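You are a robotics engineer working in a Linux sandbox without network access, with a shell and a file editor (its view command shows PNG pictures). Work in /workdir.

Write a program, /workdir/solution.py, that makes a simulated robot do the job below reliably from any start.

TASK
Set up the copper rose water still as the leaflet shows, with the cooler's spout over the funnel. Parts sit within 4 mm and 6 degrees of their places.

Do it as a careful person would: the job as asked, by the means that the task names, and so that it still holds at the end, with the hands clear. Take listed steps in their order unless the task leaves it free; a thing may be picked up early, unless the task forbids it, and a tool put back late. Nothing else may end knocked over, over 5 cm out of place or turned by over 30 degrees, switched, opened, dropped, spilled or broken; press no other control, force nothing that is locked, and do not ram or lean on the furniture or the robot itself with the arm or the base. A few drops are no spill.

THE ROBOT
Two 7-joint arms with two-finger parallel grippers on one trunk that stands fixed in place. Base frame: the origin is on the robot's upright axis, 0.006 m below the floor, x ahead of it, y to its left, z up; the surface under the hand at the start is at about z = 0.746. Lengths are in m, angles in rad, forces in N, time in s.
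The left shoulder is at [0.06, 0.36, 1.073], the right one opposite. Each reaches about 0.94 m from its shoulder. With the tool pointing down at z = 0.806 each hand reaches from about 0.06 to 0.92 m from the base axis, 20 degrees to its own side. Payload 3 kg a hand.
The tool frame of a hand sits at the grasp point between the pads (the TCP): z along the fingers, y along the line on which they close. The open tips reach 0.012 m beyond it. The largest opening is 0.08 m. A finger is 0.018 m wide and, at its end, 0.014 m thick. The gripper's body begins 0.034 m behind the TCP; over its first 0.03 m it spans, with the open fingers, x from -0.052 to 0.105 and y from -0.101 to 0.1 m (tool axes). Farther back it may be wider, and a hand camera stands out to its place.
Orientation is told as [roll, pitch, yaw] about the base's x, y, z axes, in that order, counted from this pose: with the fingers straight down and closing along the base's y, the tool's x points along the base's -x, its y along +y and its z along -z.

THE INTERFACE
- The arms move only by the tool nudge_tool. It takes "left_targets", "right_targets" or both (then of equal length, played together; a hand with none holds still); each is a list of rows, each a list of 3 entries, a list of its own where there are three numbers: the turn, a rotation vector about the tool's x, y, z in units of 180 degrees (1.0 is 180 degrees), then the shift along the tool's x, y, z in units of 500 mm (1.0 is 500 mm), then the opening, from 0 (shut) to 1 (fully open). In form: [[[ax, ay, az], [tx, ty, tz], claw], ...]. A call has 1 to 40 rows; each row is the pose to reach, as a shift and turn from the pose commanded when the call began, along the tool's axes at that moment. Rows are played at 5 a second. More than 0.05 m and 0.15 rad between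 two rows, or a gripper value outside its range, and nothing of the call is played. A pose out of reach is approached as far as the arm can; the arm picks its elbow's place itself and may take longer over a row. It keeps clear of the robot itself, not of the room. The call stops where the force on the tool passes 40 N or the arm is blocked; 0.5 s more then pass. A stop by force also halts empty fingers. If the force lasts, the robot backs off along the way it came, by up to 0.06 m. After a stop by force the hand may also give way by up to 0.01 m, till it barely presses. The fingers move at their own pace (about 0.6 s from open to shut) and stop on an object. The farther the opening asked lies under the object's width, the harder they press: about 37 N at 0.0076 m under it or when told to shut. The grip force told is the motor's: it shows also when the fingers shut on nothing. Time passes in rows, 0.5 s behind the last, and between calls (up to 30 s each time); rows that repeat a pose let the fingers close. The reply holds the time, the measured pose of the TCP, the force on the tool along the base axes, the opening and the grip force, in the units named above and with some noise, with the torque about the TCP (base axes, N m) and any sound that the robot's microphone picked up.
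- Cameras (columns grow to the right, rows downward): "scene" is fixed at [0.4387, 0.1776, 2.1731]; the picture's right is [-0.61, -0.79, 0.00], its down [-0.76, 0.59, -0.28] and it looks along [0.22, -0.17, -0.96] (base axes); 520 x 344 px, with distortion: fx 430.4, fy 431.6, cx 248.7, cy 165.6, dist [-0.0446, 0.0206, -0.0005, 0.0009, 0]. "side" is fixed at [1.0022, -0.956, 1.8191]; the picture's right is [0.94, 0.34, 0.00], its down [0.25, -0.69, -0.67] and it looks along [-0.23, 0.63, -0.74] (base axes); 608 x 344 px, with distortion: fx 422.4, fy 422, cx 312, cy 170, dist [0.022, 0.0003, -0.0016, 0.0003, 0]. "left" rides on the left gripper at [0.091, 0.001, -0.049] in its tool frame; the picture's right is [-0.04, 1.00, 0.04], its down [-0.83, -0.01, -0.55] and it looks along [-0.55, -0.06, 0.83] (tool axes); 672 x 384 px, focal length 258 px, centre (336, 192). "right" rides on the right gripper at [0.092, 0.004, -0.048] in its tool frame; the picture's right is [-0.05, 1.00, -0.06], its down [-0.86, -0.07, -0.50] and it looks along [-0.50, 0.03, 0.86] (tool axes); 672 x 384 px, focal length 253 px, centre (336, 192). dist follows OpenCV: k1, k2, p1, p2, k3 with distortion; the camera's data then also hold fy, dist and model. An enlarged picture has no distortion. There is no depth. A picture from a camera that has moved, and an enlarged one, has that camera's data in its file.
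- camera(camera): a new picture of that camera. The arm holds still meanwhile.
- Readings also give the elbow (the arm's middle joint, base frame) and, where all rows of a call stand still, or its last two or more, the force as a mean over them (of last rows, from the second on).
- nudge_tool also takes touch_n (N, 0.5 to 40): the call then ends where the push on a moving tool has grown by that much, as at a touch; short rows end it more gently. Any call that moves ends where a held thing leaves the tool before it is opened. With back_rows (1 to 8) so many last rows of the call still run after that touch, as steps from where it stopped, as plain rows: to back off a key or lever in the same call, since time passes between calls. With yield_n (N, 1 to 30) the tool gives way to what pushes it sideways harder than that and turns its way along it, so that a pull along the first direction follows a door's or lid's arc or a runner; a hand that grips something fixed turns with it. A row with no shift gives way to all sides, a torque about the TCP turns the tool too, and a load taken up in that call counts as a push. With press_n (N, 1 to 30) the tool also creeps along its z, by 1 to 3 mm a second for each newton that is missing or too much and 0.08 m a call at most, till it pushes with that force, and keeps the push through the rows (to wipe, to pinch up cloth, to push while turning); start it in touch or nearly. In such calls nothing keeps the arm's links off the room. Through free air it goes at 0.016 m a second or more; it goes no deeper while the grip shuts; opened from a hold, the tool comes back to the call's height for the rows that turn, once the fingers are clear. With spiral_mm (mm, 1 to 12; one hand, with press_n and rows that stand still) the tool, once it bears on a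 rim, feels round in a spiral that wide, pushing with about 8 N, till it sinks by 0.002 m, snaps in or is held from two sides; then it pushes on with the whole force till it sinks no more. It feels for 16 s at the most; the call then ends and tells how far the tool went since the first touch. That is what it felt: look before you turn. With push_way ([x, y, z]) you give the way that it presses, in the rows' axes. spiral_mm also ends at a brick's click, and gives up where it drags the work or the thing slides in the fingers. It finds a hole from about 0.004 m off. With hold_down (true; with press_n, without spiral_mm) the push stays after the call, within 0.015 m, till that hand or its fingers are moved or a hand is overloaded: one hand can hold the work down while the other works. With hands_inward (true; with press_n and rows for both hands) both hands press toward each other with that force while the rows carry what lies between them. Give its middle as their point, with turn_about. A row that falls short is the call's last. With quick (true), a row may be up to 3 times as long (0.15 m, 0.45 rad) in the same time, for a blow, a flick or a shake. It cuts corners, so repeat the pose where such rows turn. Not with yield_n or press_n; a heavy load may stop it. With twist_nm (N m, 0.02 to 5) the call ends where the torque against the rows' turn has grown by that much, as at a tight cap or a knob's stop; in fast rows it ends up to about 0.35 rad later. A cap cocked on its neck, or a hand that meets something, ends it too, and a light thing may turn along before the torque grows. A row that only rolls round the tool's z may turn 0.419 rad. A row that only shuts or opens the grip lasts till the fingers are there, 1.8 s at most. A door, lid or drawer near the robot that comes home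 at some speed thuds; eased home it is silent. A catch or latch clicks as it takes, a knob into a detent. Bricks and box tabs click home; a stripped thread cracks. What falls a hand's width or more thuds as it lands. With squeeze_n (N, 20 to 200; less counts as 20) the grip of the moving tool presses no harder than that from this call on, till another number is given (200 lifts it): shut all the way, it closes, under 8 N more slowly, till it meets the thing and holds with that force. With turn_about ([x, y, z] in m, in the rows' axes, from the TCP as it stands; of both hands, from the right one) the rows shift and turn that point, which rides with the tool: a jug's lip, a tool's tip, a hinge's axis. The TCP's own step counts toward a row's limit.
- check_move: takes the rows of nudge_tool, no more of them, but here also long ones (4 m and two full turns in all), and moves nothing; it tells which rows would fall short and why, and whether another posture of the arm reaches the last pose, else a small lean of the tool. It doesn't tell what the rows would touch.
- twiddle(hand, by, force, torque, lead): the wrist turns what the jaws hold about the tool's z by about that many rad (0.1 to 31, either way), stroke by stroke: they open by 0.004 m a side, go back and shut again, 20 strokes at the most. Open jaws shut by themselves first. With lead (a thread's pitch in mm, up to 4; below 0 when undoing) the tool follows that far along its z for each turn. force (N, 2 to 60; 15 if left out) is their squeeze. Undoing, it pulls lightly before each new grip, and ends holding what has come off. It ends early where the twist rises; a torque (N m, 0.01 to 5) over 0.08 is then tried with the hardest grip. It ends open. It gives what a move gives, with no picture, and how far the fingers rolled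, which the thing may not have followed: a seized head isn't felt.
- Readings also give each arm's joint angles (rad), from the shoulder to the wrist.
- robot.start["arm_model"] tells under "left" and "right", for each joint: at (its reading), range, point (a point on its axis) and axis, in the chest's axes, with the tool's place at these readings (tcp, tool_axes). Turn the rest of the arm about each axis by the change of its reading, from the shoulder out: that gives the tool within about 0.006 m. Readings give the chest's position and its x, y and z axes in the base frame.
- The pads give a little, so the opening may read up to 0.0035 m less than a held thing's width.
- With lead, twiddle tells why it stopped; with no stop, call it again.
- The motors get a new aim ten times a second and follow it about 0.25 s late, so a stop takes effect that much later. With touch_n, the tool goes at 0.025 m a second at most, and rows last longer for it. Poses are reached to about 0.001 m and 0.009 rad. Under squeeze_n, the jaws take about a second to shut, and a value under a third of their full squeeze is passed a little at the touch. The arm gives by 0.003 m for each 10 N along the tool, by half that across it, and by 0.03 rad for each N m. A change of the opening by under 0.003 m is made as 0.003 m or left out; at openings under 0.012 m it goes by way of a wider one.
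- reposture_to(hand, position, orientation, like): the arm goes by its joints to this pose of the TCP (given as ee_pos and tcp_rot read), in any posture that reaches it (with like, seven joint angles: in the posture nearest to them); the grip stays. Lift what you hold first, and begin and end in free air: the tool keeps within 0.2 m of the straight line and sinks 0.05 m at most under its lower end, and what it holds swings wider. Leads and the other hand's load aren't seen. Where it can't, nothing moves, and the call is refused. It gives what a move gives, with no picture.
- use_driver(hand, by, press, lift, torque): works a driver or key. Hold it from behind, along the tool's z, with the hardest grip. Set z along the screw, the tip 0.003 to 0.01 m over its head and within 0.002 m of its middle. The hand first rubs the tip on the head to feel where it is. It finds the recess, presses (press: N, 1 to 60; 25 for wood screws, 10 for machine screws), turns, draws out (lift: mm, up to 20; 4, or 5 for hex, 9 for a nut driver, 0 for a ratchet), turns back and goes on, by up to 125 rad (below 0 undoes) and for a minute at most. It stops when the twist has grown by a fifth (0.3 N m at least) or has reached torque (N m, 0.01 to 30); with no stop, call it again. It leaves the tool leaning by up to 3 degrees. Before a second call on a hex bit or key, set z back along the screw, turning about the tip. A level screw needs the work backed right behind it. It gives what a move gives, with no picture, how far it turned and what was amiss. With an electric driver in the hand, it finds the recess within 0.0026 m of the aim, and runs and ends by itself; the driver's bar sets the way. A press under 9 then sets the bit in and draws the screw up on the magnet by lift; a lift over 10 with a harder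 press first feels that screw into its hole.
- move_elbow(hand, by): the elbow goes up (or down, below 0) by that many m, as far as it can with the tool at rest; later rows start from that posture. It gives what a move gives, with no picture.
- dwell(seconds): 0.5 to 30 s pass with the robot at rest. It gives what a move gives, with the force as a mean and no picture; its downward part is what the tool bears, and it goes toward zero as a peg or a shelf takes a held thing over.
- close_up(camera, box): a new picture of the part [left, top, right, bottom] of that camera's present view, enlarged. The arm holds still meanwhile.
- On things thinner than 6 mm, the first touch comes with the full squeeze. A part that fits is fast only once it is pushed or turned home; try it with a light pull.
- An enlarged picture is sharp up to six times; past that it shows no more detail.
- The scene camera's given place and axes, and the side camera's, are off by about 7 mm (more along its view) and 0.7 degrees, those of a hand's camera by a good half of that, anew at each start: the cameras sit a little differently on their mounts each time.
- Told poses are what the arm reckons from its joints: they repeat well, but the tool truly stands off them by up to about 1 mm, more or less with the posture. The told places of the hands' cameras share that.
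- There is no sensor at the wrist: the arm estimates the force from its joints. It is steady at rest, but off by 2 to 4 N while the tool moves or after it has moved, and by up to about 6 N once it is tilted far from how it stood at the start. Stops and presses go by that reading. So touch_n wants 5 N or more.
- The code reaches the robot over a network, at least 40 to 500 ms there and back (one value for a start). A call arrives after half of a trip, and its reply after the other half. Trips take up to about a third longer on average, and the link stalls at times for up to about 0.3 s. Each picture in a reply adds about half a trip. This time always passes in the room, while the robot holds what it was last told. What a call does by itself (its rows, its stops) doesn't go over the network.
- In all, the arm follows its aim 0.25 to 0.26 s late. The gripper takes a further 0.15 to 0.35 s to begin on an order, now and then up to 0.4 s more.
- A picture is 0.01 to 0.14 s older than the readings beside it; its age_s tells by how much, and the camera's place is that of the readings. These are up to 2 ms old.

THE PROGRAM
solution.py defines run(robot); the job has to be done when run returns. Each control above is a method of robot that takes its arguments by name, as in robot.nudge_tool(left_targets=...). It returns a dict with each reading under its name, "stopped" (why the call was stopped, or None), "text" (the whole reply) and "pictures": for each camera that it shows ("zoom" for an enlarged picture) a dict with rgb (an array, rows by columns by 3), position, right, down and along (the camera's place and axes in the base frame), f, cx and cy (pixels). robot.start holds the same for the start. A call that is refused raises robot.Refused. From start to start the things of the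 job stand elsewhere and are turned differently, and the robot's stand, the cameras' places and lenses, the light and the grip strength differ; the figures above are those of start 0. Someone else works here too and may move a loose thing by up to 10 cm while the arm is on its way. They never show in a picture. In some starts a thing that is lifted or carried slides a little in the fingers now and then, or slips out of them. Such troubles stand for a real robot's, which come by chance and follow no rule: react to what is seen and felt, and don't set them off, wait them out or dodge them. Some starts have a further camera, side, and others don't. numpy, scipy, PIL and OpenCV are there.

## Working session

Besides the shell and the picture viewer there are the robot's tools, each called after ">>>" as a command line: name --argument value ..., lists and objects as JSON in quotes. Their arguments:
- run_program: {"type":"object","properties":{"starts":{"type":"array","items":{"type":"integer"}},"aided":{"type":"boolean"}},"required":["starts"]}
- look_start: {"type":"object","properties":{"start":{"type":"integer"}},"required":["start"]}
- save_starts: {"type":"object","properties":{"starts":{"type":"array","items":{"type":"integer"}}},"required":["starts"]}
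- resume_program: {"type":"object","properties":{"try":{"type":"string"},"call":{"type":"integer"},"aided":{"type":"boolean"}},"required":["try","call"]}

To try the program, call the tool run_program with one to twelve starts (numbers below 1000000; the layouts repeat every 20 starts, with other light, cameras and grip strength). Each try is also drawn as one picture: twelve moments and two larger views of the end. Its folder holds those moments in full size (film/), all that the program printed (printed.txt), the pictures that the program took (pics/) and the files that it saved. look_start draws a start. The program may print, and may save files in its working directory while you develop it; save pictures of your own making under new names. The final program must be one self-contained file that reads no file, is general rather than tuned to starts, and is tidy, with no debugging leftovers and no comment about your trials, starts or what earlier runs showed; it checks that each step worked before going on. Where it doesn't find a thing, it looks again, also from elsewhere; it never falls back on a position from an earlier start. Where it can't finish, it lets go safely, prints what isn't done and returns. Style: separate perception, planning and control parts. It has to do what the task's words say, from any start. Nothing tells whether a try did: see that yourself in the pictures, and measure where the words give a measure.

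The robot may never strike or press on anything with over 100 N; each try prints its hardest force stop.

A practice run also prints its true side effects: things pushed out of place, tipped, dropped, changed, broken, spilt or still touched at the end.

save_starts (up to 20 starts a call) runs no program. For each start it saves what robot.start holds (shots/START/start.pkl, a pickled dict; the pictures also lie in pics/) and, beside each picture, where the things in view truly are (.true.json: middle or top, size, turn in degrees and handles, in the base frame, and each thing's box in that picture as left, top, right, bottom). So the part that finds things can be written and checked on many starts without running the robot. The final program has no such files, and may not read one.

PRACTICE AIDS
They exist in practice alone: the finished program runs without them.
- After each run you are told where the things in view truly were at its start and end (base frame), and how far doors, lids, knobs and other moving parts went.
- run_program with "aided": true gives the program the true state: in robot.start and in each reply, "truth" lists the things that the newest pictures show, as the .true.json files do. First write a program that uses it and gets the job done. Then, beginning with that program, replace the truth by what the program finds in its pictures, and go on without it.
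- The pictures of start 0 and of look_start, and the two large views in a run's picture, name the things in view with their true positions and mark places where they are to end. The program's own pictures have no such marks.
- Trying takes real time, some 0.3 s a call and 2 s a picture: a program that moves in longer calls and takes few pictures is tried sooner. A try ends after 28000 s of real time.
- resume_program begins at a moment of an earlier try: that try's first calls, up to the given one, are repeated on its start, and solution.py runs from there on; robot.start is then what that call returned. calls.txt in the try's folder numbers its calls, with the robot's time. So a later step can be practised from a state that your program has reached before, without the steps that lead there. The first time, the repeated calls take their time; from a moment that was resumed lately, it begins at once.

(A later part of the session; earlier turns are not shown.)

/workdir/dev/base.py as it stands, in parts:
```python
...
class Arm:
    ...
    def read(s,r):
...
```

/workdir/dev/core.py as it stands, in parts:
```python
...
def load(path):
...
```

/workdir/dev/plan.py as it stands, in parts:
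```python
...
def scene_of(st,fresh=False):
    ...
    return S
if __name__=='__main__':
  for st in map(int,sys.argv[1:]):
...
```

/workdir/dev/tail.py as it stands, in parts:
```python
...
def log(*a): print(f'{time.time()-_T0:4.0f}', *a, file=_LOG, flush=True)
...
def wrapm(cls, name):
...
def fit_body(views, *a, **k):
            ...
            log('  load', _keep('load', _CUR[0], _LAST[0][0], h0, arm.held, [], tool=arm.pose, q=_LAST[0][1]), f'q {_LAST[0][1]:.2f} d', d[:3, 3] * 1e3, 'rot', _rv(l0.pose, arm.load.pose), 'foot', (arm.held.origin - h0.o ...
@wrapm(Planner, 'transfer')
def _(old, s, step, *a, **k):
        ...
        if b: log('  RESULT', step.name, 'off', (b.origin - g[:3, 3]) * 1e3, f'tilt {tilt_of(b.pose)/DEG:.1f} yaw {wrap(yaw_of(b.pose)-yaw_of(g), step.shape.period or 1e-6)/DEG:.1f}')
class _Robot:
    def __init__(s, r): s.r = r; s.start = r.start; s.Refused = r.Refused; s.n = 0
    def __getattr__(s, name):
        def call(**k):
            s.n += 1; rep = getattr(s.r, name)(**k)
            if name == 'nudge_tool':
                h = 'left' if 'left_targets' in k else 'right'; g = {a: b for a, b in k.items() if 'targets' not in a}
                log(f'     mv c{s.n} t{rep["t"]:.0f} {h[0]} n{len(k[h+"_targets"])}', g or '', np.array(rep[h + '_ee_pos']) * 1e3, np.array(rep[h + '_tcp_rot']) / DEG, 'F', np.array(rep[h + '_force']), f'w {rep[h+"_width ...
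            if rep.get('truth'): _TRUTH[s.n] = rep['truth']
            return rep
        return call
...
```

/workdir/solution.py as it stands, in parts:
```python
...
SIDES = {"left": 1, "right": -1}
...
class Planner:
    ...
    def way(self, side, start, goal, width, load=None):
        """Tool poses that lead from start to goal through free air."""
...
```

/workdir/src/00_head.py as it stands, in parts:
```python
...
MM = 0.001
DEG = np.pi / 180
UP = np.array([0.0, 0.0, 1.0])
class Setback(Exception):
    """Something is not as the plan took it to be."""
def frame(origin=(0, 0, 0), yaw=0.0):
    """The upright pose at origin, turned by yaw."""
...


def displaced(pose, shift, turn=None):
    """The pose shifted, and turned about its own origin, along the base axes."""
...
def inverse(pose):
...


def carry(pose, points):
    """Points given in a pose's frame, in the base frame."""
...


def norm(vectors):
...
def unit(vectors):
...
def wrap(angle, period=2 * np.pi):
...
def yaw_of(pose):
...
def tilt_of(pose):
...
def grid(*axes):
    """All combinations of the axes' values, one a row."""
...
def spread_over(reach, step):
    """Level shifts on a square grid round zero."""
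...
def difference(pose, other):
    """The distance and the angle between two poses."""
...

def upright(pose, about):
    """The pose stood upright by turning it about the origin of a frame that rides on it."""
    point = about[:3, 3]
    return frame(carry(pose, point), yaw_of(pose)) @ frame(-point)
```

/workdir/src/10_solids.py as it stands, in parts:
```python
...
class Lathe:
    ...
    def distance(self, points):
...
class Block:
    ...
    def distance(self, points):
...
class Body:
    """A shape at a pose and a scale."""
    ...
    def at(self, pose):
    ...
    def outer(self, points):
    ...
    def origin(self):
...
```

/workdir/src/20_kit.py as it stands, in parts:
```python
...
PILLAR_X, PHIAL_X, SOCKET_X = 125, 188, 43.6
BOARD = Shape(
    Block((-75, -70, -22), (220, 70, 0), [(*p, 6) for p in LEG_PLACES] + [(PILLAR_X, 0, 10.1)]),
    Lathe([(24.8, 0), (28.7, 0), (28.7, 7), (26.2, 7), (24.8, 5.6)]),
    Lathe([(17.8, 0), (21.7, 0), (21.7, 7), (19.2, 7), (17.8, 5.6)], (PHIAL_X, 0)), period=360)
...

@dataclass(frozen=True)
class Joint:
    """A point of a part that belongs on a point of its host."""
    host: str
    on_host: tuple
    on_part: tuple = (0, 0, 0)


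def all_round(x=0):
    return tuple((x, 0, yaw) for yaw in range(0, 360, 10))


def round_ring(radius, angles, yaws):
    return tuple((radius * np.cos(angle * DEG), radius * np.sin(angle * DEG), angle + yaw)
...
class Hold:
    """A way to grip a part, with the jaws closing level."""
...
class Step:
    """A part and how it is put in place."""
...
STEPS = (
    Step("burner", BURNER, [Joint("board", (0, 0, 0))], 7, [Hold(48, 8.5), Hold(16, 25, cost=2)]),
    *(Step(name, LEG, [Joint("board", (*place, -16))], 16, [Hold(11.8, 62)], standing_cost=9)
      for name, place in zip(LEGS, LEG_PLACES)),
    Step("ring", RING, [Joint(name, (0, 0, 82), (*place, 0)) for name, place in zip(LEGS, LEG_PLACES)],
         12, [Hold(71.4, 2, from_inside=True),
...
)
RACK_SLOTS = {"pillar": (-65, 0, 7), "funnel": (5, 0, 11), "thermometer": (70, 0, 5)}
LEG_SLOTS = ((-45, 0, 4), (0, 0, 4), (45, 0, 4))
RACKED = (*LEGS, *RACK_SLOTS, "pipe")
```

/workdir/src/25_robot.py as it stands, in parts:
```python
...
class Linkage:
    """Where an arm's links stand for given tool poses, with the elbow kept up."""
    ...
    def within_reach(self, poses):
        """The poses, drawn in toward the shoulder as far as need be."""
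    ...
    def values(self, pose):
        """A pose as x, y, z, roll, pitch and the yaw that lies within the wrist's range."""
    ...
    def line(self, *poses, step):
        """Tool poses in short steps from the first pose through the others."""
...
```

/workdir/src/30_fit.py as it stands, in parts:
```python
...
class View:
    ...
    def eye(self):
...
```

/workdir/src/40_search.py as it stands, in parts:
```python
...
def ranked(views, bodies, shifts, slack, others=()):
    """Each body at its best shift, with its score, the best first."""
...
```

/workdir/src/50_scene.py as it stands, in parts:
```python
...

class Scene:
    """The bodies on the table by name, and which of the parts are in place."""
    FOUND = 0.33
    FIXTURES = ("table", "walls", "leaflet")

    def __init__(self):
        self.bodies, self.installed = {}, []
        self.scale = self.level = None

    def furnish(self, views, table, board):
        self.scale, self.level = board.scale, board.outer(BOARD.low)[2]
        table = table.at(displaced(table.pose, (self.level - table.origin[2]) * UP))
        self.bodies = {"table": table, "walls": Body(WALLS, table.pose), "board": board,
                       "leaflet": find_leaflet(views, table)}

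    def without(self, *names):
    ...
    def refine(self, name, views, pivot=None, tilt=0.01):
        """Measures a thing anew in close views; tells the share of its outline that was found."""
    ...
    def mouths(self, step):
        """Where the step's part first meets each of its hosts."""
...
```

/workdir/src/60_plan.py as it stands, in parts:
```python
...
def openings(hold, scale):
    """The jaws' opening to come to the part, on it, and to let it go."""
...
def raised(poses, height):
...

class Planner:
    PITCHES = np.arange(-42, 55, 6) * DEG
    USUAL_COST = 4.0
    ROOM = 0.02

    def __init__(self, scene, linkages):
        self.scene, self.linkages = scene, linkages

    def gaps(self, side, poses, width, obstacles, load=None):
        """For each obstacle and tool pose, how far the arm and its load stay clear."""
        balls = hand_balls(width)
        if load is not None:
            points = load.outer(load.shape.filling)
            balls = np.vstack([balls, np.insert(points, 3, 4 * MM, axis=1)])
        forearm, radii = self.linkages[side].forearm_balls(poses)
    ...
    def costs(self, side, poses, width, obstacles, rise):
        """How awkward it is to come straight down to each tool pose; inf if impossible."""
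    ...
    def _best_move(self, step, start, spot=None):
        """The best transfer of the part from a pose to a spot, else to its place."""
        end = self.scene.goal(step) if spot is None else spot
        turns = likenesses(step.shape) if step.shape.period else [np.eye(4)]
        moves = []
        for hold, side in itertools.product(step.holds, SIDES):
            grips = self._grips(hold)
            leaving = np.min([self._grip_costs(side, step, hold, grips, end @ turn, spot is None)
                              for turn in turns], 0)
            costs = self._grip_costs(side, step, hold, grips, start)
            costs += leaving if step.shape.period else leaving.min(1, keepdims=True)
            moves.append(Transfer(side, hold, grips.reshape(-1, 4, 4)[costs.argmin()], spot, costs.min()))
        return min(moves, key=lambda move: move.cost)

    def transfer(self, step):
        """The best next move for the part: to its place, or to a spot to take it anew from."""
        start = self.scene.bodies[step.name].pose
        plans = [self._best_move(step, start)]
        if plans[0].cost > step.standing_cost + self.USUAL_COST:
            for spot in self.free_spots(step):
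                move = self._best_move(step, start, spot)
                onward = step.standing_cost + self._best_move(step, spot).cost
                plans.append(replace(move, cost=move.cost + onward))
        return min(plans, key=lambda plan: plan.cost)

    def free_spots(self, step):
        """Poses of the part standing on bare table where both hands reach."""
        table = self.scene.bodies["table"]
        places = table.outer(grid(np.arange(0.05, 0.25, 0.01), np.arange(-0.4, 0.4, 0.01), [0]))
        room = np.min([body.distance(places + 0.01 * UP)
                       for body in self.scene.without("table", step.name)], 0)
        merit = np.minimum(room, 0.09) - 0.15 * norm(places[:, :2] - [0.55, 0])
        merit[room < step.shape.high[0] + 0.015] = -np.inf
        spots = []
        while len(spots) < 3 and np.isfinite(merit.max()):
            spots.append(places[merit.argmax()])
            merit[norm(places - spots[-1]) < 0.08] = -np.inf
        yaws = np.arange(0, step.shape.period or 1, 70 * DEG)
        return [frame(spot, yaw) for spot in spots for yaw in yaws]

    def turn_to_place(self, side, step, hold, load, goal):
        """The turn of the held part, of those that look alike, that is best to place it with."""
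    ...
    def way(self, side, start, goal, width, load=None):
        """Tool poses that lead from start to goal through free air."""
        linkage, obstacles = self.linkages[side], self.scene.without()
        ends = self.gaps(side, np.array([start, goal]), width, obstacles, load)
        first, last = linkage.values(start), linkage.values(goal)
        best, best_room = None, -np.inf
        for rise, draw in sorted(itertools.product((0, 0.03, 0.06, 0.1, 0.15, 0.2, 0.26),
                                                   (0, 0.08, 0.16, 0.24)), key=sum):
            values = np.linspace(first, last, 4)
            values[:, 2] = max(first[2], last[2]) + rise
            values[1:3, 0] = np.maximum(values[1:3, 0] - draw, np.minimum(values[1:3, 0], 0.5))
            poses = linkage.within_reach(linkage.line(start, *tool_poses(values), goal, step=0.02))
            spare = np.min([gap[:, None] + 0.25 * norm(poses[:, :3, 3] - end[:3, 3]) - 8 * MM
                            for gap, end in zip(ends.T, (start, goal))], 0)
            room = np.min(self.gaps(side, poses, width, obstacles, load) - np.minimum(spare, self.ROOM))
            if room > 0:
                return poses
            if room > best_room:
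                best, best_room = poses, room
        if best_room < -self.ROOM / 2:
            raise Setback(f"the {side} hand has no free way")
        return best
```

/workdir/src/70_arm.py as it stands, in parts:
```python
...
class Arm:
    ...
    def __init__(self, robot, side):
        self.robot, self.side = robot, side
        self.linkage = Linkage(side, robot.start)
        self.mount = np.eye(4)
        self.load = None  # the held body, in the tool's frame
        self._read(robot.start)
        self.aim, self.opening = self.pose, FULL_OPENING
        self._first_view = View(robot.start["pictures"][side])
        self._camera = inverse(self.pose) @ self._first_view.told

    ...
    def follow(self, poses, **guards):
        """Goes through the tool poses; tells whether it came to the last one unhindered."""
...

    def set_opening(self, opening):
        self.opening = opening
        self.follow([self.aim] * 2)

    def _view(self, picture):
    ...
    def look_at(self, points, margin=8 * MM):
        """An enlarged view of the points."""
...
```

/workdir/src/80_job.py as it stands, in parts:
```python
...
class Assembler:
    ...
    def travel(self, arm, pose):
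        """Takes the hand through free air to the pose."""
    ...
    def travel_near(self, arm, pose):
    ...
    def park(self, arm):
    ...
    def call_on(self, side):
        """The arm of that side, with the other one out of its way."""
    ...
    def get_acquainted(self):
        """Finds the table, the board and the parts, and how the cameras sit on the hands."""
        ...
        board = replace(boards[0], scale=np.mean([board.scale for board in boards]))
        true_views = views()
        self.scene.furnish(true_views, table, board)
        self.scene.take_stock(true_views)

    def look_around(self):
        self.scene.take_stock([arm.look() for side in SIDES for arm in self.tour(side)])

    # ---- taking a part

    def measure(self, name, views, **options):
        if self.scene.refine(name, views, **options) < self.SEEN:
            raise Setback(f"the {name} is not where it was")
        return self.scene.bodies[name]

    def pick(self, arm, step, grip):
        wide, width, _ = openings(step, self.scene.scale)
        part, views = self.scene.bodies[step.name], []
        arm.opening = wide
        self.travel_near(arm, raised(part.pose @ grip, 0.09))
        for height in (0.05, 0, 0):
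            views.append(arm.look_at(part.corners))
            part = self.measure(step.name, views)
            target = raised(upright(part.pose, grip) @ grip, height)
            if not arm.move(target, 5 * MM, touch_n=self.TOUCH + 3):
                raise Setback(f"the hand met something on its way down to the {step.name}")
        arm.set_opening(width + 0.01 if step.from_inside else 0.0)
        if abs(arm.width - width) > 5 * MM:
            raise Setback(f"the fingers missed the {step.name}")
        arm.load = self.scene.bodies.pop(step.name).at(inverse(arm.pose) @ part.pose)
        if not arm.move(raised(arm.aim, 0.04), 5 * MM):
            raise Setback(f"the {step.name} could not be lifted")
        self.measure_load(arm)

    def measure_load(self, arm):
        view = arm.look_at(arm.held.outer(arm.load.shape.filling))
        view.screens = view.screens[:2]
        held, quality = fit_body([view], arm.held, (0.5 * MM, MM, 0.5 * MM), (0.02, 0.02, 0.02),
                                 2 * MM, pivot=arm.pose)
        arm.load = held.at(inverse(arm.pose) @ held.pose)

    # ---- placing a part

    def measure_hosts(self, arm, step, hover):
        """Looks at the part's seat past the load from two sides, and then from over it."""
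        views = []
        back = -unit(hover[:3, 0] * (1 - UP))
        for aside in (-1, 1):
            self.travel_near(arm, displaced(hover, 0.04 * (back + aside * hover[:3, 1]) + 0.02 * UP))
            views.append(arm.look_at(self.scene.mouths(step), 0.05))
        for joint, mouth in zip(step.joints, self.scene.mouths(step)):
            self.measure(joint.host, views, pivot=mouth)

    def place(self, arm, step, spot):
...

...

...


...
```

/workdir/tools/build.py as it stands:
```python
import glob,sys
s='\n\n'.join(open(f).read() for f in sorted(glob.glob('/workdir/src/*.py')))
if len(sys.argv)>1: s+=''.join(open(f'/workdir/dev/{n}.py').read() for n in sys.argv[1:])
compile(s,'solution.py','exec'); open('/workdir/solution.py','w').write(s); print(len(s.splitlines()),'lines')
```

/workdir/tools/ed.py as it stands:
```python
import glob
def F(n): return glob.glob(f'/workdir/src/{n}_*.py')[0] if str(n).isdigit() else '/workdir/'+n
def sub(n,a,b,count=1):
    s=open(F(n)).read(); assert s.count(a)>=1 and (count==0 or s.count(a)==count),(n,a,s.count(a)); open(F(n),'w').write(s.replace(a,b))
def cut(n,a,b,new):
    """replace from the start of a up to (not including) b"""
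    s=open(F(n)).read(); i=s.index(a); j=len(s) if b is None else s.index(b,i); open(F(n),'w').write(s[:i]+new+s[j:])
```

```bash
cd /workdir && PYTHONPATH=tools python - <<'E'
from ed import *
cut('00','\n\ndef upright',None,'')
sub(20,'(*place, -16))], 16','(*place, -18))], 18')
sub(20,'RACK_SLOTS = {','''BOARD_STEP = Step("board", BOARD, [], 0, [Hold(57.4, 1.5), Hold(43.4, 1.5, all_round(PHIAL_X))])
RACK_SLOTS = {''')
cut(50,'class Scene:','    def furnish','''@dataclass
class Scene:
    """The bodies on the table by name, and which of the parts are in place."""
    bodies: dict = field(default_factory=dict)
    installed: list = field(default_factory=list)
    scale: float = 1.0
    level: float = 0.0

    FOUND = 0.33
    FIXTURES = ("table", "walls", "leaflet")

''')
open(F(50),'a').write('''
    def finished(self):
        """The scene as it will be with every part in its place."""
        scene = replace(self, bodies=dict(self.bodies))
        for step in STEPS:
            scene.bodies[step.name] = Body(step.shape, scene.goal(step), self.scale)
        return scene

    def moved(self, names, motion):
        """The named bodies after a common motion."""
        return {name: self.bodies[name].at(motion @ self.bodies[name].pose) for name in names}
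''')
cut(60,'@dataclass(frozen=True)\nclass Transfer','class Planner','''@dataclass(frozen=True)
class Transfer:
    """One hand takes a step's part to a spot or, with no spot, to its place."""
    step: Step
    side: str
    hold: Hold
    grip: np.ndarray  # the tool's pose in the part's frame
    spot: np.ndarray
    cost: float
    sliding: tuple = ()  # the things that slide along over the table, if nothing is lifted


''')
sub(60,'''            moves.append(Transfer(side, hold, grips.reshape(-1, 4, 4)[costs.argmin()], spot, costs.min()))
''','''            grip = grips.reshape(-1, 4, 4)[costs.argmin()]
            moves.append(Transfer(step, side, hold, grip, spot, costs.min()))
''')
cut(60,'    def transfer(','    def free_spots','''    def _move_or_regrip(self, step):
        start = self.scene.bodies[step.name].pose
        plans = [self._best_move(step, start)]
        if plans[0].cost > step.standing_cost + self.USUAL_COST:
            for spot in self.free_spots(step):
                move = self._best_move(step, start, spot)
                if np.isfinite(move.cost):
                    onward = step.standing_cost + self._best_move(step, spot).cost
                    plans.append(replace(move, cost=move.cost + onward))
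        return cheapest(plans)

    def _cost_among(self, step, bodies):
        """What the step would cost if the things stood as given."""
        return Planner(replace(self.scene, bodies=bodies), self.linkages)._move_or_regrip(step).cost

    def _clearing_moves(self, step):
        """Transfers that take a neighbour out of the way."""
        bodies = self.scene.bodies
        for other in STEPS:
            if (other.name in bodies and other.name not in (step.name, *self.scene.installed, *RACKED)
                    and norm(bodies[other.name].origin - bodies[step.name].origin) < 0.2):
                onward = self._cost_among(step, {n: b for n, b in bodies.items() if n != other.name})
                for spot in self.free_spots(other, step.name) if np.isfinite(onward) else ():
                    move = self._best_move(other, bodies[other.name].pose, spot)
                    yield replace(move, cost=move.cost + onward + other.standing_cost)

    def _slides(self, names):
        """Small motions over the table that keep the first named body clear of all the rest."""
        body = self.scene.bodies[names[0]]
        ends = body.outer(np.linspace(body.shape.low, body.shape.high, 5)[1:4] * [1, 0, 0])
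        points = body.outer(grid(*np.linspace(body.shape.low, body.shape.high, 9).T))
        obstacles = self.scene.without("table", *names)
        for shift, yaw in itertools.product(spread_over(0.04, 0.01), np.arange(-24, 25, 6) * DEG):
            motion = frame(body.middle + shift, yaw) @ frame(-body.middle)
            length = norm(carry(motion, ends) - ends).max()
            if length < self.LONGEST_SLIDE and all(
                    other.distance(carry(motion, points)).min() > 0.012 for other in obstacles):
                yield motion, length

    def _rack_moves(self, step):
        """Slides of the pipe with its rack, after which the hand can lean the other way."""
        names, pipe = ("pipe rack", "pipe"), self.scene.bodies["pipe"]
        nearest = {}
        for motion, _ in sorted(self._slides(names), key=lambda slide: -carry(slide[0], pipe.middle)[0]):
            nearest[round(yaw_of(motion), 3)] = motion
        for motion in nearest.values():
            onward = self._cost_among(step, {**self.scene.bodies, **self.scene.moved(names, motion)})
            move = self._best_move(step, pipe.pose, motion @ pipe.pose)
            yield replace(move, cost=move.cost + onward + self.USUAL_COST, sliding=names)

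    def transfer(self, step):
        """The next move toward getting the step done."""
        plans = [self._move_or_regrip(step)]
        if np.isinf(plans[0].cost):
            plans += self._clearing_moves(step)
            plans += self._rack_moves(step) if step.name == "pipe" else ()
        return cheapest(plans)

    def board_move(self):
        """A slide of the board that brings its far seats within reach; None if there's no need."""
        shoulders = np.array([[linkage.shoulder] for linkage in self.linkages.values()])
        steps = [step for step in STEPS if step.name in self.scene.bodies]
        starts, seats = (np.array([scene.bodies[step.name].outer((step.holds[0].lowest + 10) * MM * UP)
                                   for step in steps]) for scene in (self.scene, self.scene.finished()))
        able = (norm(starts - shoulders) < self.EASY_REACH) | [step.name not in RACKED for step in steps]
        able |= ~able.any(0)

        def farthest(motion):
            return np.where(able, norm(carry(motion, seats) - shoulders), np.inf).min(0).max()

        if farthest(np.eye(4)) < self.EASY_REACH:
            return None
        pose = self.scene.bodies["board"].pose
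        slides = sorted(self._slides(["board"]), key=lambda slide: farthest(slide[0]) + 0.3 * slide[1])
        moves = (self._best_move(BOARD_STEP, pose, motion @ pose) for motion, _ in slides[:10])
        return next((replace(move, sliding=("board",)) for move in moves if np.isfinite(move.cost)), None)

''')
sub(60,'return min(moves, key=lambda move: move.cost)','return cheapest(moves)')
sub(60,'class Planner:','''def cheapest(transfers):
    return min(transfers, key=lambda transfer: transfer.cost)


class Planner:''')
sub(60,'    ROOM = 0.02\n','    ROOM = 0.02\n    EASY_REACH = 0.927\n    LONGEST_SLIDE = 0.041\n')
sub(60,'def free_spots(self, step):','def free_spots(self, step, away_from=None):')
sub(60,'''        spots = []
''','''        if away_from:
            merit[norm(places - self.scene.bodies[away_from].origin) < 0.22] = -np.inf
        spots = []
''')
sub(60,'''            if room > 0:
                return poses
            if room > best_room:
                best, best_room = poses, room
''','''            if room > best_room:
                best, best_room = poses, room
            if room > 0:
                break
''')
sub(60,'goal, step=0.02))','goal, step=0.03))')
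sub(70,'''        self.load = None  # the held body, in the tool's frame
''','''        self.load = None  # the held body, in the tool's frame
        self.grip_width = None
''')
sub(70,'''    def set_opening(self, opening):
        self.opening = opening
        self.follow([self.aim] * 2)
''','''    def rise(self, height):
        top = self.linkage.within_reach(raised(self.aim[None], height))[0]
        if not self.move(top, 6 * MM):
            raise Setback(f"the {self.side} hand could not rise")

    def set_opening(self, opening):
        """Tells whether the jaws came to that opening."""
        self.opening = opening
        self.follow([self.aim] * 2)
        return abs(self.width - opening) < 1.2 * MM
''')
cut(80,'    # ---- taking a part',None,'''    # ---- taking a part

    def measure(self, name, views, **options):
        if self.scene.refine(name, views, **options) < self.SEEN:
            raise Setback(f"the {name} is not where it was")
        return self.scene.bodies[name]

    def grasp(self, arm, transfer):
        name, hold = transfer.step.name, transfer.hold
        arm.opening, width, _ = openings(hold, self.scene.scale)
        part, views = self.scene.bodies[name], []
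        self.travel_near(arm, raised(part.pose @ transfer.grip, 0.09))
        for height in (0.04, 0, 0):
            views.append(arm.look_at(part.corners))
            part = self.measure(name, views)
            target = raised(part.pose @ transfer.grip, height)
            if difference(arm.pose, target)[0] > 0.6 * MM and not arm.move(target, 5 * MM, touch_n=10):
                raise Setback(f"the hand met something on its way down to the {name}")
        arm.set_opening(width + 0.01 if hold.from_inside else 0.0)
        if abs(arm.width - width) > 5 * MM:
            raise Setback(f"the fingers missed the {name}")
        arm.load = self.scene.bodies.pop(name).at(inverse(arm.pose) @ part.pose)
        arm.grip_width = arm.width

    def measure_load(self, arm):
        view = arm.look_at(arm.held.outer(arm.load.shape.filling))
        view.screens = view.screens[:2]
        held, quality = fit_body([view], arm.held, (0.5 * MM, MM, 0.5 * MM), (0.02, 0.02, 0.02),
                                 2 * MM, pivot=arm.pose)
        arm.load = held.at(inverse(arm.pose) @ held.pose)
        if quality < 0.55 or abs(arm.width - arm.grip_width) > 3 * MM:
            raise Setback("slid")

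    # ---- placing a part

    def measure_hosts(self, arm, step, hover):
        """Looks at the part's seat past the load from two sides."""
        views = []
        back = -unit(hover[:3, 0] * (1 - UP))
        for aside in (-1, 1):
            self.travel_near(arm, displaced(hover, 0.04 * (back + aside * hover[:3, 1]) + 0.02 * UP))
            views.append(arm.look_at(self.scene.mouths(step), 0.05))
        for joint, mouth in zip(step.joints, self.scene.mouths(step)):
            self.measure(joint.host, views, pivot=mouth)

    def lower(self, arm, home, fall):
        """Lowers the hand to its home pose, or to the fall over it; tells whether it got there."""
        for push in (self.TOUCH, 2 * self.TOUCH):
            arm.move(raised(home, fall or -4 * MM), 2 * MM, touch_n=push)
            if arm.pose[2, 3] - home[2, 3] < fall + 2.5 * MM:
                return True
        return False

    def set_down(self, arm, transfer):
        step, in_place = transfer.step, transfer.spot is None
        goal = self.scene.goal(step) if in_place else transfer.spot
        depth, fall = np.array([step.depth, step.fall]) * MM * self.scene.scale * in_place
        for _ in range(3):
            self.measure_load(arm)
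            turn = self.planner.turn_to_place(arm.side, step, transfer.hold, arm.load, goal)
            if in_place:
                self.measure_hosts(arm, step, raised(goal @ turn @ inverse(arm.load.pose), depth + self.HOVER))
                goal = self.scene.goal(step)
            self.travel(arm, raised(goal @ turn @ inverse(arm.load.pose), depth + 2 * self.HOVER))
            self.measure_load(arm)
            home = goal @ turn @ inverse(arm.load.pose)
            arm.move(raised(home, depth + self.HOVER), 3 * MM)
            if self.lower(arm, home, fall):
                return
            print("retry", step.name)
            arm.move(raised(home, depth + 2 * self.HOVER), 4 * MM)
        raise Setback(f"the {step.name} does not go into its seat")

    def let_go(self, arm, transfer):
        name = transfer.step.name
        part, arm.load = arm.held, None
        self.scene.bodies[name] = part
        if not arm.set_opening(openings(transfer.hold, self.scene.scale)[2]):
            raise Setback("jammed")
        if transfer.spot is None:
            part = self.scene.bodies[name] = part.at(raised(part.pose, -transfer.step.fall * MM))
        views = [arm.look_at(part.corners)]
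        arm.rise(0.025)
        self.travel_near(arm, raised(arm.aim, 0.045))
        views.append(arm.look_at(part.corners))
        if transfer.sliding:
            turns = [part.at(part.pose @ frame(yaw=yaw * DEG)) for yaw in range(-14, 15)]
            self.scene.bodies[name] = ranked(views, turns, spread_over(8 * MM, 2 * MM), 2 * MM)[0][0]
        self.measure(name, views, tilt=0.03)

    def carry_out(self, transfer):
        arm, name = self.call_on(transfer.side), transfer.step.name
        self.grasp(arm, transfer)
        start = arm.held.pose
        if transfer.sliding:
            arm.follow(arm.linkage.line(arm.aim, transfer.spot @ inverse(arm.load.pose), step=2 * MM), touch_n=15)
            others = set(transfer.sliding) - {name}
            self.scene.bodies.update(self.scene.moved(others, arm.held.pose @ inverse(start)))
        else:
            arm.rise(0.04)
            self.set_down(arm, transfer)
        self.let_go(arm, transfer)

    def install(self, step):
        for _ in range(5):
            transfer = self.planner.transfer(step)
            if np.isinf(transfer.cost):
                raise Setback(f"no hand can bring the {step.name} to its place")
            try:
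                self.carry_out(transfer)
            except Setback as setback:
                print(setback)
                if self.arms[transfer.side].load or "where it was" not in str(setback):
                    raise
                self.look_around()
                if step.name not in self.scene.bodies:
                    raise
                continue
            if transfer.spot is None:
                self.scene.installed.append(step.name)
                return
        raise Setback("too many tries")


def run(robot):
    assembler = Assembler(robot)
    try:
        assembler.get_acquainted()
        slide = assembler.planner.board_move()
        if slide:
            assembler.carry_out(slide)
        for step in STEPS:
            assembler.install(step)
        for arm in assembler.arms.values():
            assembler.park(arm)
    except Setback as setback:
        print("Not done:", setback)
''')
cut('dev/tail.py',"@wrapm(Planner, 'transfer')",'class _Robot','''@wrapm(Assembler, 'carry_out')
def _(old, s, t, *a, **k):
    _CUR[0] = t.step.name
    log('==', t.step.name, t.side, f'hold {t.step.holds.index(t.hold) if t.hold in t.step.holds else 9} cost {t.cost:.1f}', 'pitch,yaw', s.arms[t.side].linkage.values(s.scene.bodies[t.step.name].pose @ t.grip)[4:] / DEG, '' if t.spot is None else f'SPOT {t.spot[:3,3]*1e3}', *t.sliding); return old(s, t, *a, **k)
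@wrapm(Assembler, 'let_go')
def _(old, s, arm, t, *a, **k):
    step = t.step; g = s.scene.goal(step) if t.spot is None else t.spot; log('  RELEASE off', (arm.held.origin - g[:3, 3]) * 1e3, 'F', arm.force)
    try: return old(s, arm, t, *a, **k)
    finally:
        b = s.scene.bodies.get(step.name)
        if b: log('  RESULT', step.name, 'off', (b.origin - g[:3, 3]) * 1e3, f'tilt {tilt_of(b.pose)/DEG:.1f} yaw {wrap(yaw_of(b.pose)-yaw_of(g), step.shape.period or 1e-6)/DEG:.1f} q {_LAST[0][1]:.2f}')
@wrapm(Setback, '__init__')
def _(old, s, *a): log('SETBACK', *a); old(s, *a)
''')
cut('dev/plan.py',"if __name__",None,'''def simulate(S):
    P=Planner(S,{h:Linkage(h,st0) for h in SIDES}); o=[]
    def do(T):
        b=S.bodies[T.step.name]; v=P.linkages[T.side].values(b.pose@T.grip); k=T.step.holds.index(T.hold)
        if abs(v[4])>31*DEG or k or T.spot is not None or T.cost>6.5: o.append(f'{T.step.name[:4]} {T.side[0]}{v[4]/DEG:.0f}{"*"*k}:{T.cost:.0f}'+('>' if T.spot is not None else '')+('>' if T.sliding else ''))
        S.bodies.update(S.moved(T.sliding or [T.step.name],(S.goal(T.step) if T.spot is None else T.spot)@inverse(b.pose)))
    T=P.board_move()
    if T: do(T)
    for step in STEPS:
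        for k in range(4):
            T=P.transfer(step); do(T)
            if T.spot is None: break
        S.installed.append(step.name)
    return o
if __name__=='__main__':
  for a in sys.argv[1:]:
    st,*j=map(int,a.split(':')); S=scene_of(st); t0=time.time()
    if j:
        M=scene_of(j[0]).bodies['table'].pose@inverse(S.bodies['table'].pose); S.bodies=S.moved(list(S.bodies),M); S.level=S.bodies['table'].origin[2]
    print(a,*simulate(S),f'({time.time()-t0:.0f}s)',flush=True)
''')
E
export OMP_NUM_THREADS=1; python dev/plan.py 6 15 3 > dev/plan0.out 2>&1 & python dev/plan.py 14 18 19 0 7 11 16 17 > dev/plan1.out 2>&1; wait; cat dev/plan[01].out; python tools/build.py tail
```

```text
6 pipe r18:10>> (5s)
15 boar l12:3>> ring l42*:9 (7s)
3 firs l36:6 (2s)
14 burn r42:6 colu l6:18> ring l36:13> boil l36:4 (20s)
18 boar r12*:3>> pipe r6:10>> (5s)
19 boar l24:3>> burn l24*:5 pipe r18:10>> pipe r36:4 (5s)
0 coil l42:5 (2s)
7 burn r6:9> peta r42:5 pipe r42:6 ther r36:5 (4s)
11 burn l42*:8 ring l36*:8 (10s)
16 peta r36:5 pipe r36:4 ther r36:5 (2s)
17 pipe r36:4 ther r36:5 (2s)
1651 lines
```

>>> run_program --starts '[0,1,2,3]' --aided true

```text
start 0: the program ran to its end; ended at 353 s after 147 calls; force stops 0; side effects: the hand isn't clear of sl leg1; picture: runs/015_start0/film.png
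truly, at the start (base frame, m): spirit burner middle [0.76, 0.174, 0.765], turned -102.0 degrees; tripod leg middle [0.642, -0.464, 0.795], turned 47.0 degrees; tripod leg middle [0.637, -0.421, 0.795], turned 1.0 degrees; tripod leg middle [0.632, -0.378, 0.795], turned 81.0 degrees; tripod ring middle [0.849, 0.186, 0.751], turned -103.0 degrees; copper boiler middle [0.648, 0.309, 0.781], turned -113.0 degrees; sieve plate middle [0.615, 0.015, 0.781], turned -78.0 degrees; copper column middle [0.735, -0.446, 0.776], turned -85.0 degrees; petal sieve middle [0.722, -0.515, 0.772], turned -88.0 degrees; copper dome middle [0.861, 0.352, 0.777], turned -122.0 degrees; wooden pillar middle [0.883, -0.361, 0.812], turned 39.0 degrees; blue phial middle [0.63, -0.048, 0.776], turned -104.0 degrees; small funnel middle [0.881, -0.428, 0.774], turned -59.0 degrees; copper cooler middle [0.726, -0.342, 0.782], turned -85.0 degrees; cooling coil middle [0.745, 0.322, 0.787], turned -112.0 degrees; swan neck pipe middle [0.68, 0.136, 0.798], turned 83.0 degrees
truly, at the end (base frame, m): spirit burner middle [0.805, -0.002, 0.787], turned 52.0 degrees; tripod leg middle [0.776, 0.039, 0.795], turned -45.0 degrees; tripod leg middle [0.783, -0.047, 0.795], turned -49.0 degrees; tripod leg middle [0.854, 0.002, 0.795], turned -171.0 degrees; tripod ring middle [0.849, 0.186, 0.751], turned -103.0 degrees; copper boiler middle [0.648, 0.309, 0.781], turned -113.0 degrees; sieve plate middle [0.615, 0.015, 0.781], turned -78.0 degrees; copper column middle [0.735, -0.446, 0.776], turned -85.0 degrees; petal sieve middle [0.722, -0.515, 0.772], turned -88.0 degrees; copper dome middle [0.861, 0.352, 0.777], turned -122.0 degrees; wooden pillar middle [0.883, -0.361, 0.812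], turned 39.0 degrees; blue phial middle [0.63, -0.048, 0.776], turned -104.0 degrees; small funnel middle [0.881, -0.428, 0.774], turned -59.0 degrees; copper cooler middle [0.726, -0.342, 0.782], turned -85.0 degrees; cooling coil middle [0.745, 0.322, 0.787], turned -112.0 degrees; swan neck pipe middle [0.68, 0.136, 0.798], turned 83.0 degrees
the right hand could not rise
Not done: the right hand could not rise

start 1: the program ran to its end; ended at 325 s after 125 calls; force stops 0; side effects: the hand isn't clear of sl leg2; picture: runs/015_start1/film.png
truly, at the start (base frame, m): spirit burner middle [0.721, -0.474, 0.764], turned -131.0 degrees; tripod leg middle [0.622, -0.368, 0.795], turned -29.0 degrees; tripod leg middle [0.612, -0.412, 0.795], turned 137.0 degrees; tripod leg middle [0.601, -0.455, 0.795], turned 157.0 degrees; tripod ring middle [0.865, 0.096, 0.749], turned -99.0 degrees; copper boiler middle [0.896, 0.288, 0.78], turned -75.0 degrees; sieve plate middle [0.655, -0.036, 0.78], turned -88.0 degrees; copper column middle [0.643, 0.28, 0.775], turned -103.0 degrees; petal sieve middle [0.589, -0.191, 0.771], turned -96.0 degrees; copper dome middle [0.725, 0.118, 0.776], turned -97.0 degrees; wooden pillar middle [0.88, -0.419, 0.813], turned -118.0 degrees; blue phial middle [0.738, 0.227, 0.775], turned -125.0 degrees; small funnel middle [0.855, -0.484, 0.773], turned 42.0 degrees; copper cooler middle [0.694, -0.382, 0.781], turned -99.0 degrees; cooling coil middle [0.752, -0.557, 0.786], turned -89.0 degrees; swan neck pipe middle [0.626, 0.116, 0.798], turned -85.0 degrees
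truly, at the end (base frame, m): spirit burner middle [0.826, -0.061, 0.786], turned 2.0 degrees; tripod leg middle [0.875, -0.077, 0.795], turned 117.0 degrees; tripod leg middle [0.612, -0.412, 0.795], turned 137.0 degrees; tripod leg middle [0.814, -0.011, 0.795], turned 94.0 degrees; tripod ring middle [0.865, 0.096, 0.749], turned -99.0 degrees; copper boiler middle [0.896, 0.288, 0.78], turned -75.0 degrees; sieve plate middle [0.655, -0.036, 0.78], turned -88.0 degrees; copper column middle [0.643, 0.28, 0.775], turned -103.0 degrees; petal sieve middle [0.589, -0.191, 0.771], turned -96.0 degrees; copper dome middle [0.725, 0.118, 0.776], turned -97.0 degrees; wooden pillar middle [0.88, -0.419, 0.813], turned -118.0 degrees; blue phial middle [0.738, 0.227, 0.775], turned -125.0 degrees; small funnel middle [0.855, -0.484, 0.773], turned 42.0 degrees; copper cooler middle [0.694, -0.382, 0.781], turned -99.0 degrees; cooling coil middle [0.752, -0.557, 0.786], turned -89.0 degrees; swan neck pipe middle [0.626, 0.116, 0.798], turned -85.0 degrees
the right hand could not rise
Not done: the right hand could not rise

start 2: the program ran to its end; ended at 478 s after 200 calls; force stops 0; side effects: none; picture: runs/015_start2/film.png
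truly, at the start (base frame, m): spirit burner middle [0.729, 0.13, 0.764], turned -95.0 degrees; tripod leg middle [0.612, 0.187, 0.794], turned 4.0 degrees; tripod leg middle [0.607, 0.144, 0.794], turned -45.0 degrees; tripod leg middle [0.602, 0.101, 0.794], turned 49.0 degrees; tripod ring middle [0.866, 0.139, 0.749], turned -107.0 degrees; copper boiler middle [0.859, 0.288, 0.779], turned -77.0 degrees; sieve plate middle [0.662, 0.302, 0.779], turned -81.0 degrees; copper column middle [0.755, 0.311, 0.774], turned -90.0 degrees; petal sieve middle [0.61, -0.109, 0.77], turned -130.0 degrees; copper dome middle [0.685, -0.459, 0.775], turned -90.0 degrees; wooden pillar middle [0.638, -0.226, 0.811], turned -88.0 degrees; blue phial middle [0.736, -0.515, 0.774], turned -95.0 degrees; small funnel middle [0.606, -0.285, 0.772], turned -33.0 degrees; copper cooler middle [0.74, -0.364, 0.781], turned -78.0 degrees; cooling coil middle [0.661, 0.023, 0.785], turned -85.0 degrees; swan neck pipe middle [0.817, -0.42, 0.797], turned -86.0 degrees
truly, at the end (base frame, m): spirit burner middle [0.827, -0.046, 0.785], turned -101.0 degrees; tripod leg middle [0.806, 0.0, 0.794], turned 104.0 degrees; tripod leg middle [0.797, -0.087, 0.794], turned 157.0 degrees; tripod leg middle [0.876, -0.052, 0.794], turned -32.0 degrees; tripod ring middle [0.834, -0.048, 0.832], turned -97.0 degrees; copper boiler middle [0.827, -0.048, 0.86], turned -142.0 degrees; sieve plate middle [0.662, 0.302, 0.779], turned -81.0 degrees; copper column middle [0.755, 0.311, 0.774], turned -90.0 degrees; petal sieve middle [0.61, -0.109, 0.77], turned -130.0 degrees; copper dome middle [0.685, -0.459, 0.775], turned -90.0 degrees; wooden pillar middle [0.638, -0.226, 0.811], turned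 -88.0 degrees; blue phial middle [0.736, -0.515, 0.774], turned -95.0 degrees; small funnel middle [0.606, -0.285, 0.772], turned -33.0 degrees; copper cooler middle [0.74, -0.364, 0.781], turned -78.0 degrees; cooling coil middle [0.661, 0.023, 0.785], turned -85.0 degrees; swan neck pipe middle [0.817, -0.42, 0.797], turned -86.0 degrees
the left hand could not rise
Not done: the left hand could not rise

start 3: the program ran to its end; ended at 256 s after 100 calls; force stops 0; side effects: the hand isn't clear of sl leg1; picture: runs/015_start3/film.png
truly, at the start (base frame, m): spirit burner middle [0.723, 0.107, 0.753], turned -82.0 degrees; tripod leg middle [0.611, 0.189, 0.782], turned 72.0 degrees; tripod leg middle [0.623, 0.149, 0.782], turned -57.0 degrees; tripod leg middle [0.635, 0.109, 0.782], turned 65.0 degrees; tripod ring middle [0.896, 0.161, 0.739], turned -96.0 degrees; copper boiler middle [0.927, 0.264, 0.768], turned -131.0 degrees; sieve plate middle [0.648, 0.051, 0.768], turned -65.0 degrees; copper column middle [0.64, -0.203, 0.763], turned -130.0 degrees; petal sieve middle [0.736, 0.206, 0.759], turned -91.0 degrees; copper dome middle [0.615, 0.334, 0.764], turned -96.0 degrees; wooden pillar middle [0.839, -0.288, 0.798], turned -16.0 degrees; blue phial middle [0.781, -0.535, 0.763], turned -124.0 degrees; small funnel middle [0.82, -0.35, 0.761], turned -179.0 degrees; copper cooler middle [0.712, -0.337, 0.769], turned -97.0 degrees; cooling coil middle [0.696, -0.45, 0.774], turned -126.0 degrees; swan neck pipe middle [0.601, -0.379, 0.785], turned -92.0 degrees
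truly, at the end (base frame, m): spirit burner middle [0.825, 0.006, 0.773], turned 45.0 degrees; tripod leg middle [0.611, 0.189, 0.782], turned 72.0 degrees; tripod leg middle [0.871, -0.005, 0.782], turned -147.0 degrees; tripod leg middle [0.635, 0.109, 0.782], turned 65.0 degrees; tripod ring middle [0.896, 0.161, 0.739], turned -96.0 degrees; copper boiler middle [0.927, 0.264, 0.768], turned -131.0 degrees; sieve plate middle [0.648, 0.051, 0.768], turned -65.0 degrees; copper column middle [0.64, -0.203, 0.763], turned -130.0 degrees; petal sieve middle [0.736, 0.206, 0.759], turned -91.0 degrees; copper dome middle [0.615, 0.334, 0.764], turned -96.0 degrees; wooden pillar middle [0.839, -0.288, 0.798], turned -16.0 degrees; blue phial middle [0.781, -0.535, 0.763], turned -124.0 degrees; small funnel middle [0.82, -0.35, 0.761], turned -179.0 degrees; copper cooler middle [0.712, -0.337, 0.769], turned -97.0 degrees; cooling coil middle [0.696, -0.45, 0.774], turned -126.0 degrees; swan neck pipe middle [0.601, -0.379, 0.785], turned -92.0 degrees
the right hand could not rise
Not done: the right hand could not rise
```

```bash
cd /workdir; for s in 0 1 2 3; do tail -n 7 runs/015_start$s/log.txt | cut -c1-210; done
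```

```text
 298      mv c144 t348 r n17 {'touch_n': 7} [783.2 -45.9 822.7] [-0.1 -5.6 54.2] F [-2.  -0.2  7.8] w 11.3 q [ 0.4  1.1 -0.   1.1  0.1  0.9 -0.6] 
 298   RELEASE off [0.  0.2 0.3] F [-2.  -0.2  7.8]
 301      mv c145 t350 r n5  [783.1 -46.  822.7] [-0.1 -5.6 54.2] F [-0.2  1.   1.9] w 21.3 q [ 0.4  1.1 -0.   1.1  0.1  0.9 -0.6] 
 302      mv c147 t353 r n8  [783.2 -46.  843.7] [-0.1 -5.6 54.2] F [-0.7 -0.4  1.2] w 21.3 q [ 0.4  1.  -0.   1.1  0.1  0.9 -0.6] 
 302 SETBACK the right hand could not rise
 302   RESULT third leg off [0.  0.2 0.3] tilt 0.2 yaw -0.0 q 0.90
 302 end
 268      mv c122 t319 r n17 {'touch_n': 7} [814.3 -11.2 824. ] [  -0.3   18.1 -157.1] F [-0.6 -3.3  5.3] w 11.2 q [ 0.2  1.1  0.3  1.  -0.4  0.7 -2.9] 
 268   RELEASE off [-0.1  0.4  0.3] F [-0.6 -3.3  5.3]
 270      mv c123 t322 r n5  [814.3 -11.2 824. ] [  -0.3   18.1 -157.1] F [ 1.4 -2.1 -0.1] w 21.3 q [ 0.2  1.1  0.3  1.1 -0.4  0.7 -2.9] 
 272      mv c125 t324 r n8  [813.4 -11.  844.9] [  -0.3   18.1 -157.1] F [-0.8 -1.8 -0.8] w 21.3 q [ 0.2  1.1  0.3  1.1 -0.4  0.7 -2.9] 
 272 SETBACK the right hand could not rise
 272   RESULT second leg off [-0.1  0.4  0.3] tilt 0.4 yaw -0.0 q 0.91
 272 end
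 383      mv c197 t473 l n14 {'touch_n': 7} [825.3 -46.5 897.5] [ -0.1  23.9 153.3] F [-1.5  0.6  4.9] w 56.3 q [ 0.3  1.1  0.4  0.9 -0.4  0.7 -3. ] 
 383   RELEASE off [ 0.4 -0.3  0.2] F [-1.5  0.6  4.9]
 386      mv c198 t476 l n5  [825.5 -46.5 897.5] [  0.   23.8 153.3] F [ 0.9 -0.3 -0.2] w 66.4 q [ 0.3  1.1  0.4  0.9 -0.4  0.8 -3. ] 
 388      mv c200 t478 l n8  [825.  -46.3 917.8] [  0.   23.8 153.3] F [ 0.8 -0.3 -1.7] w 66.4 q [ 0.3  1.1  0.4  0.9 -0.4  0.8 -3. ] 
 388 SETBACK the left hand could not rise
 388   RESULT boiler off [ 0.4 -0.3  0.2] tilt 0.2 yaw 0.0 q 0.72
 388 end
 220      mv c97 t251 r n16 {'touch_n': 7} [869.5  -6.  811.1] [  -0.3   36.7 -154.1] F [-2.5  1.   4. ] w 10.3 q [ 0.2  1.4  0.4  0.8 -0.7  0.4 -2.9] 
 220   RELEASE off [-0.   0.2  1.3] F [-2.5  1.   4. ]
 222      mv c98 t254 r n5  [869.5  -6.1 811.1] [  -0.3   36.6 -154.1] F [-1.1  1.4 -3.2] w 21.2 q [ 0.2  1.4  0.4  0.8 -0.7  0.4 -2.9] 
 224      mv c100 t256 r n8  [869.4  -5.5 831.1] [  -0.3   36.6 -154.1] F [ 2.8  1.6 -5. ] w 21.2 q [ 0.2  1.3  0.4  0.9 -0.7  0.4 -2.9] 
 224 SETBACK the right hand could not rise
 224   RESULT first leg off [-0.   0.2  1.3] tilt 0.2 yaw 0.0 q 0.93
 224 end
```

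```bash
cd /workdir && cat runs/015_start[0123]/log.txt runs/012_start0/log.txt | grep -B1 -A2 RELEASE | grep -v '^--' | python -c "
import sys,re
L=sys.stdin.read().splitlines()
for i in range(0,len(L),4):
    z=[float(re.search(r'\[\s*\S+\s+\S+\s+([\d.]+)\s*\]',L[i+k])[1]) for k in(0,2,3)]
    print('STOP' in L[i],L[i+1][14:],round(z[1]-z[0],1),round(z[2]-z[1],1))
"; grep -h -E 'RESULT|==|SETB' runs/015_start[12]/log.txt | cut -c1-150; ls -la --time-style=full-iso runs/015_start*/log.txt | awk '{print $7,$9}'; head -3 runs/015_start0/calls.txt | cut -c1-300
```

```text
True  off [0.8 0.3 0.2] F [ 1.   0.7 -0.8] 0.0 24.8
True  off [ 0.3 -0.1  0.5] F [-0.5  0.3  2.7] 0.0 24.5
True  off [0.9 0.1 0.7] F [-0.8  0.1  2.4] 0.0 25.0
False  off [0.  0.2 0.3] F [-2.  -0.2  7.8] 0.0 21.0
False  off [ 0.3  1.  -0.1] F [-0.2 -2.   3.4] 0.1 21.2
True  off [ 0.1 -0.  -0. ] F [ 0.4 -1.6  1. ] 0.0 24.8
False  off [-0.1  0.4  0.3] F [-0.6 -3.3  5.3] 0.0 20.9
True  off [0.1 0.7 0.2] F [-1.2  1.1 -2.4] 0.0 24.9
True  off [ 0.3 -0.3  1.5] F [ 1.9  1.  -1.5] 0.0 24.8
True  off [ 0.1 -0.2 -0. ] F [ 1.4 -0.3  2. ] 0.0 24.7
True  off [ 0.1 -0.5  0.4] F [-1.5  1.2 -0.4] 0.0 24.9
False  off [0.5 0.1 0.9] F [-0.4 -0.1  5.9] -3.3 24.1
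False  off [ 0.4 -0.3  0.2] F [-1.5  0.6  4.9] 0.0 20.3
True  off [ 0.6 -0.4 -0.3] F [-0.5  0.2  0.5] 0.0 24.9
False  off [-0.   0.2  1.3] F [-2.5  1.   4. ] 0.0 20.0
True  off [0.3 0.  0.4] F [ 1.9 -0.4 -0.1] 0.0 19.9
True  off [-0.1 -0.  -0.8] F [-1.2 -0.4  2.7] 0.0 19.8
True  off [ 0.5  0.3 -1.1] F [-1.3 -1.2  3.5] 0.1 20.1
False  off [ 0.  -0.2 -1.7] F [-2.4 -1.   6.2] 0.0 16.5
False  off [0.6 0.2 0.2] F [ 3.1 -0.5  4.5] -4.2 20.3
True  off [ 0.4 -0.1  0.5] F [1.8 0.9 0.1] 0.0 19.7
False  off [-0.1  0.  -4.5] F [-0.6 -0.2  1.8] 0.1 19.0
 132 == burner right hold 1 cost 5.5 pitch,yaw [12. 60.] 
 182   RESULT burner off [-0.1  0.7 -0.2] tilt 0.3 yaw 0.0 q 0.88
 182 == first leg right hold 0 cost 4.2 pitch,yaw [24.  46.7] 
 227   RESULT first leg off [ 1.6  0.4 -0.2] tilt 1.2 yaw -0.0 q 0.92
 227 == second leg right hold 0 cost 3.4 pitch,yaw [ 18.  -93.3] 
 272 SETBACK the right hand could not rise
 272   RESULT second leg off [-0.1  0.4  0.3] tilt 0.4 yaw -0.0 q 0.91
 131 == burner right hold 0 cost 4.3 pitch,yaw [ 18. 200.] 
 178   RESULT burner off [ 0.1  0.6 -0.1] tilt 0.3 yaw 0.0 q 0.90
 178 == first leg right hold 0 cost 4.5 pitch,yaw [ 30.  -76.6] 
 229   RESULT first leg off [1.3 0.2 0.7] tilt 0.9 yaw 0.0 q 0.92
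 230 == second leg left hold 0 cost 3.3 pitch,yaw [18.  63.4] 
 276   RESULT second leg off [ 1.4 -0.5  0.4] tilt 0.9 yaw -0.0 q 0.87
 276 == third leg right hold 0 cost 3.1 pitch,yaw [ -6.  193.4] 
 320   RESULT third leg off [-1.7 -1.7  0.2] tilt 1.8 yaw 0.0 q 0.94
 321 == ring left hold 0 cost 6.3 pitch,yaw [  30. -177.] 
 355   RESULT ring off [ 0.3 -0.2  0.9] tilt 0.8 yaw -0.3 q 0.78
 355 == boiler left hold 0 cost 2.4 pitch,yaw [  24. -140.] 
 388 SETBACK the left hand could not rise
 388   RESULT boiler off [ 0.4 -0.3  0.2] tilt 0.2 yaw 0.0 q 0.72
15:49:17.925406987 runs/015_start0/log.txt
15:48:49.407292180 runs/015_start1/log.txt
15:50:44.694259429 runs/015_start2/log.txt
15:48:01.293977026 runs/015_start3/log.txt
1 3.2 s nudge_tool
2 5.5 s nudge_tool
3 5.7 s camera
```

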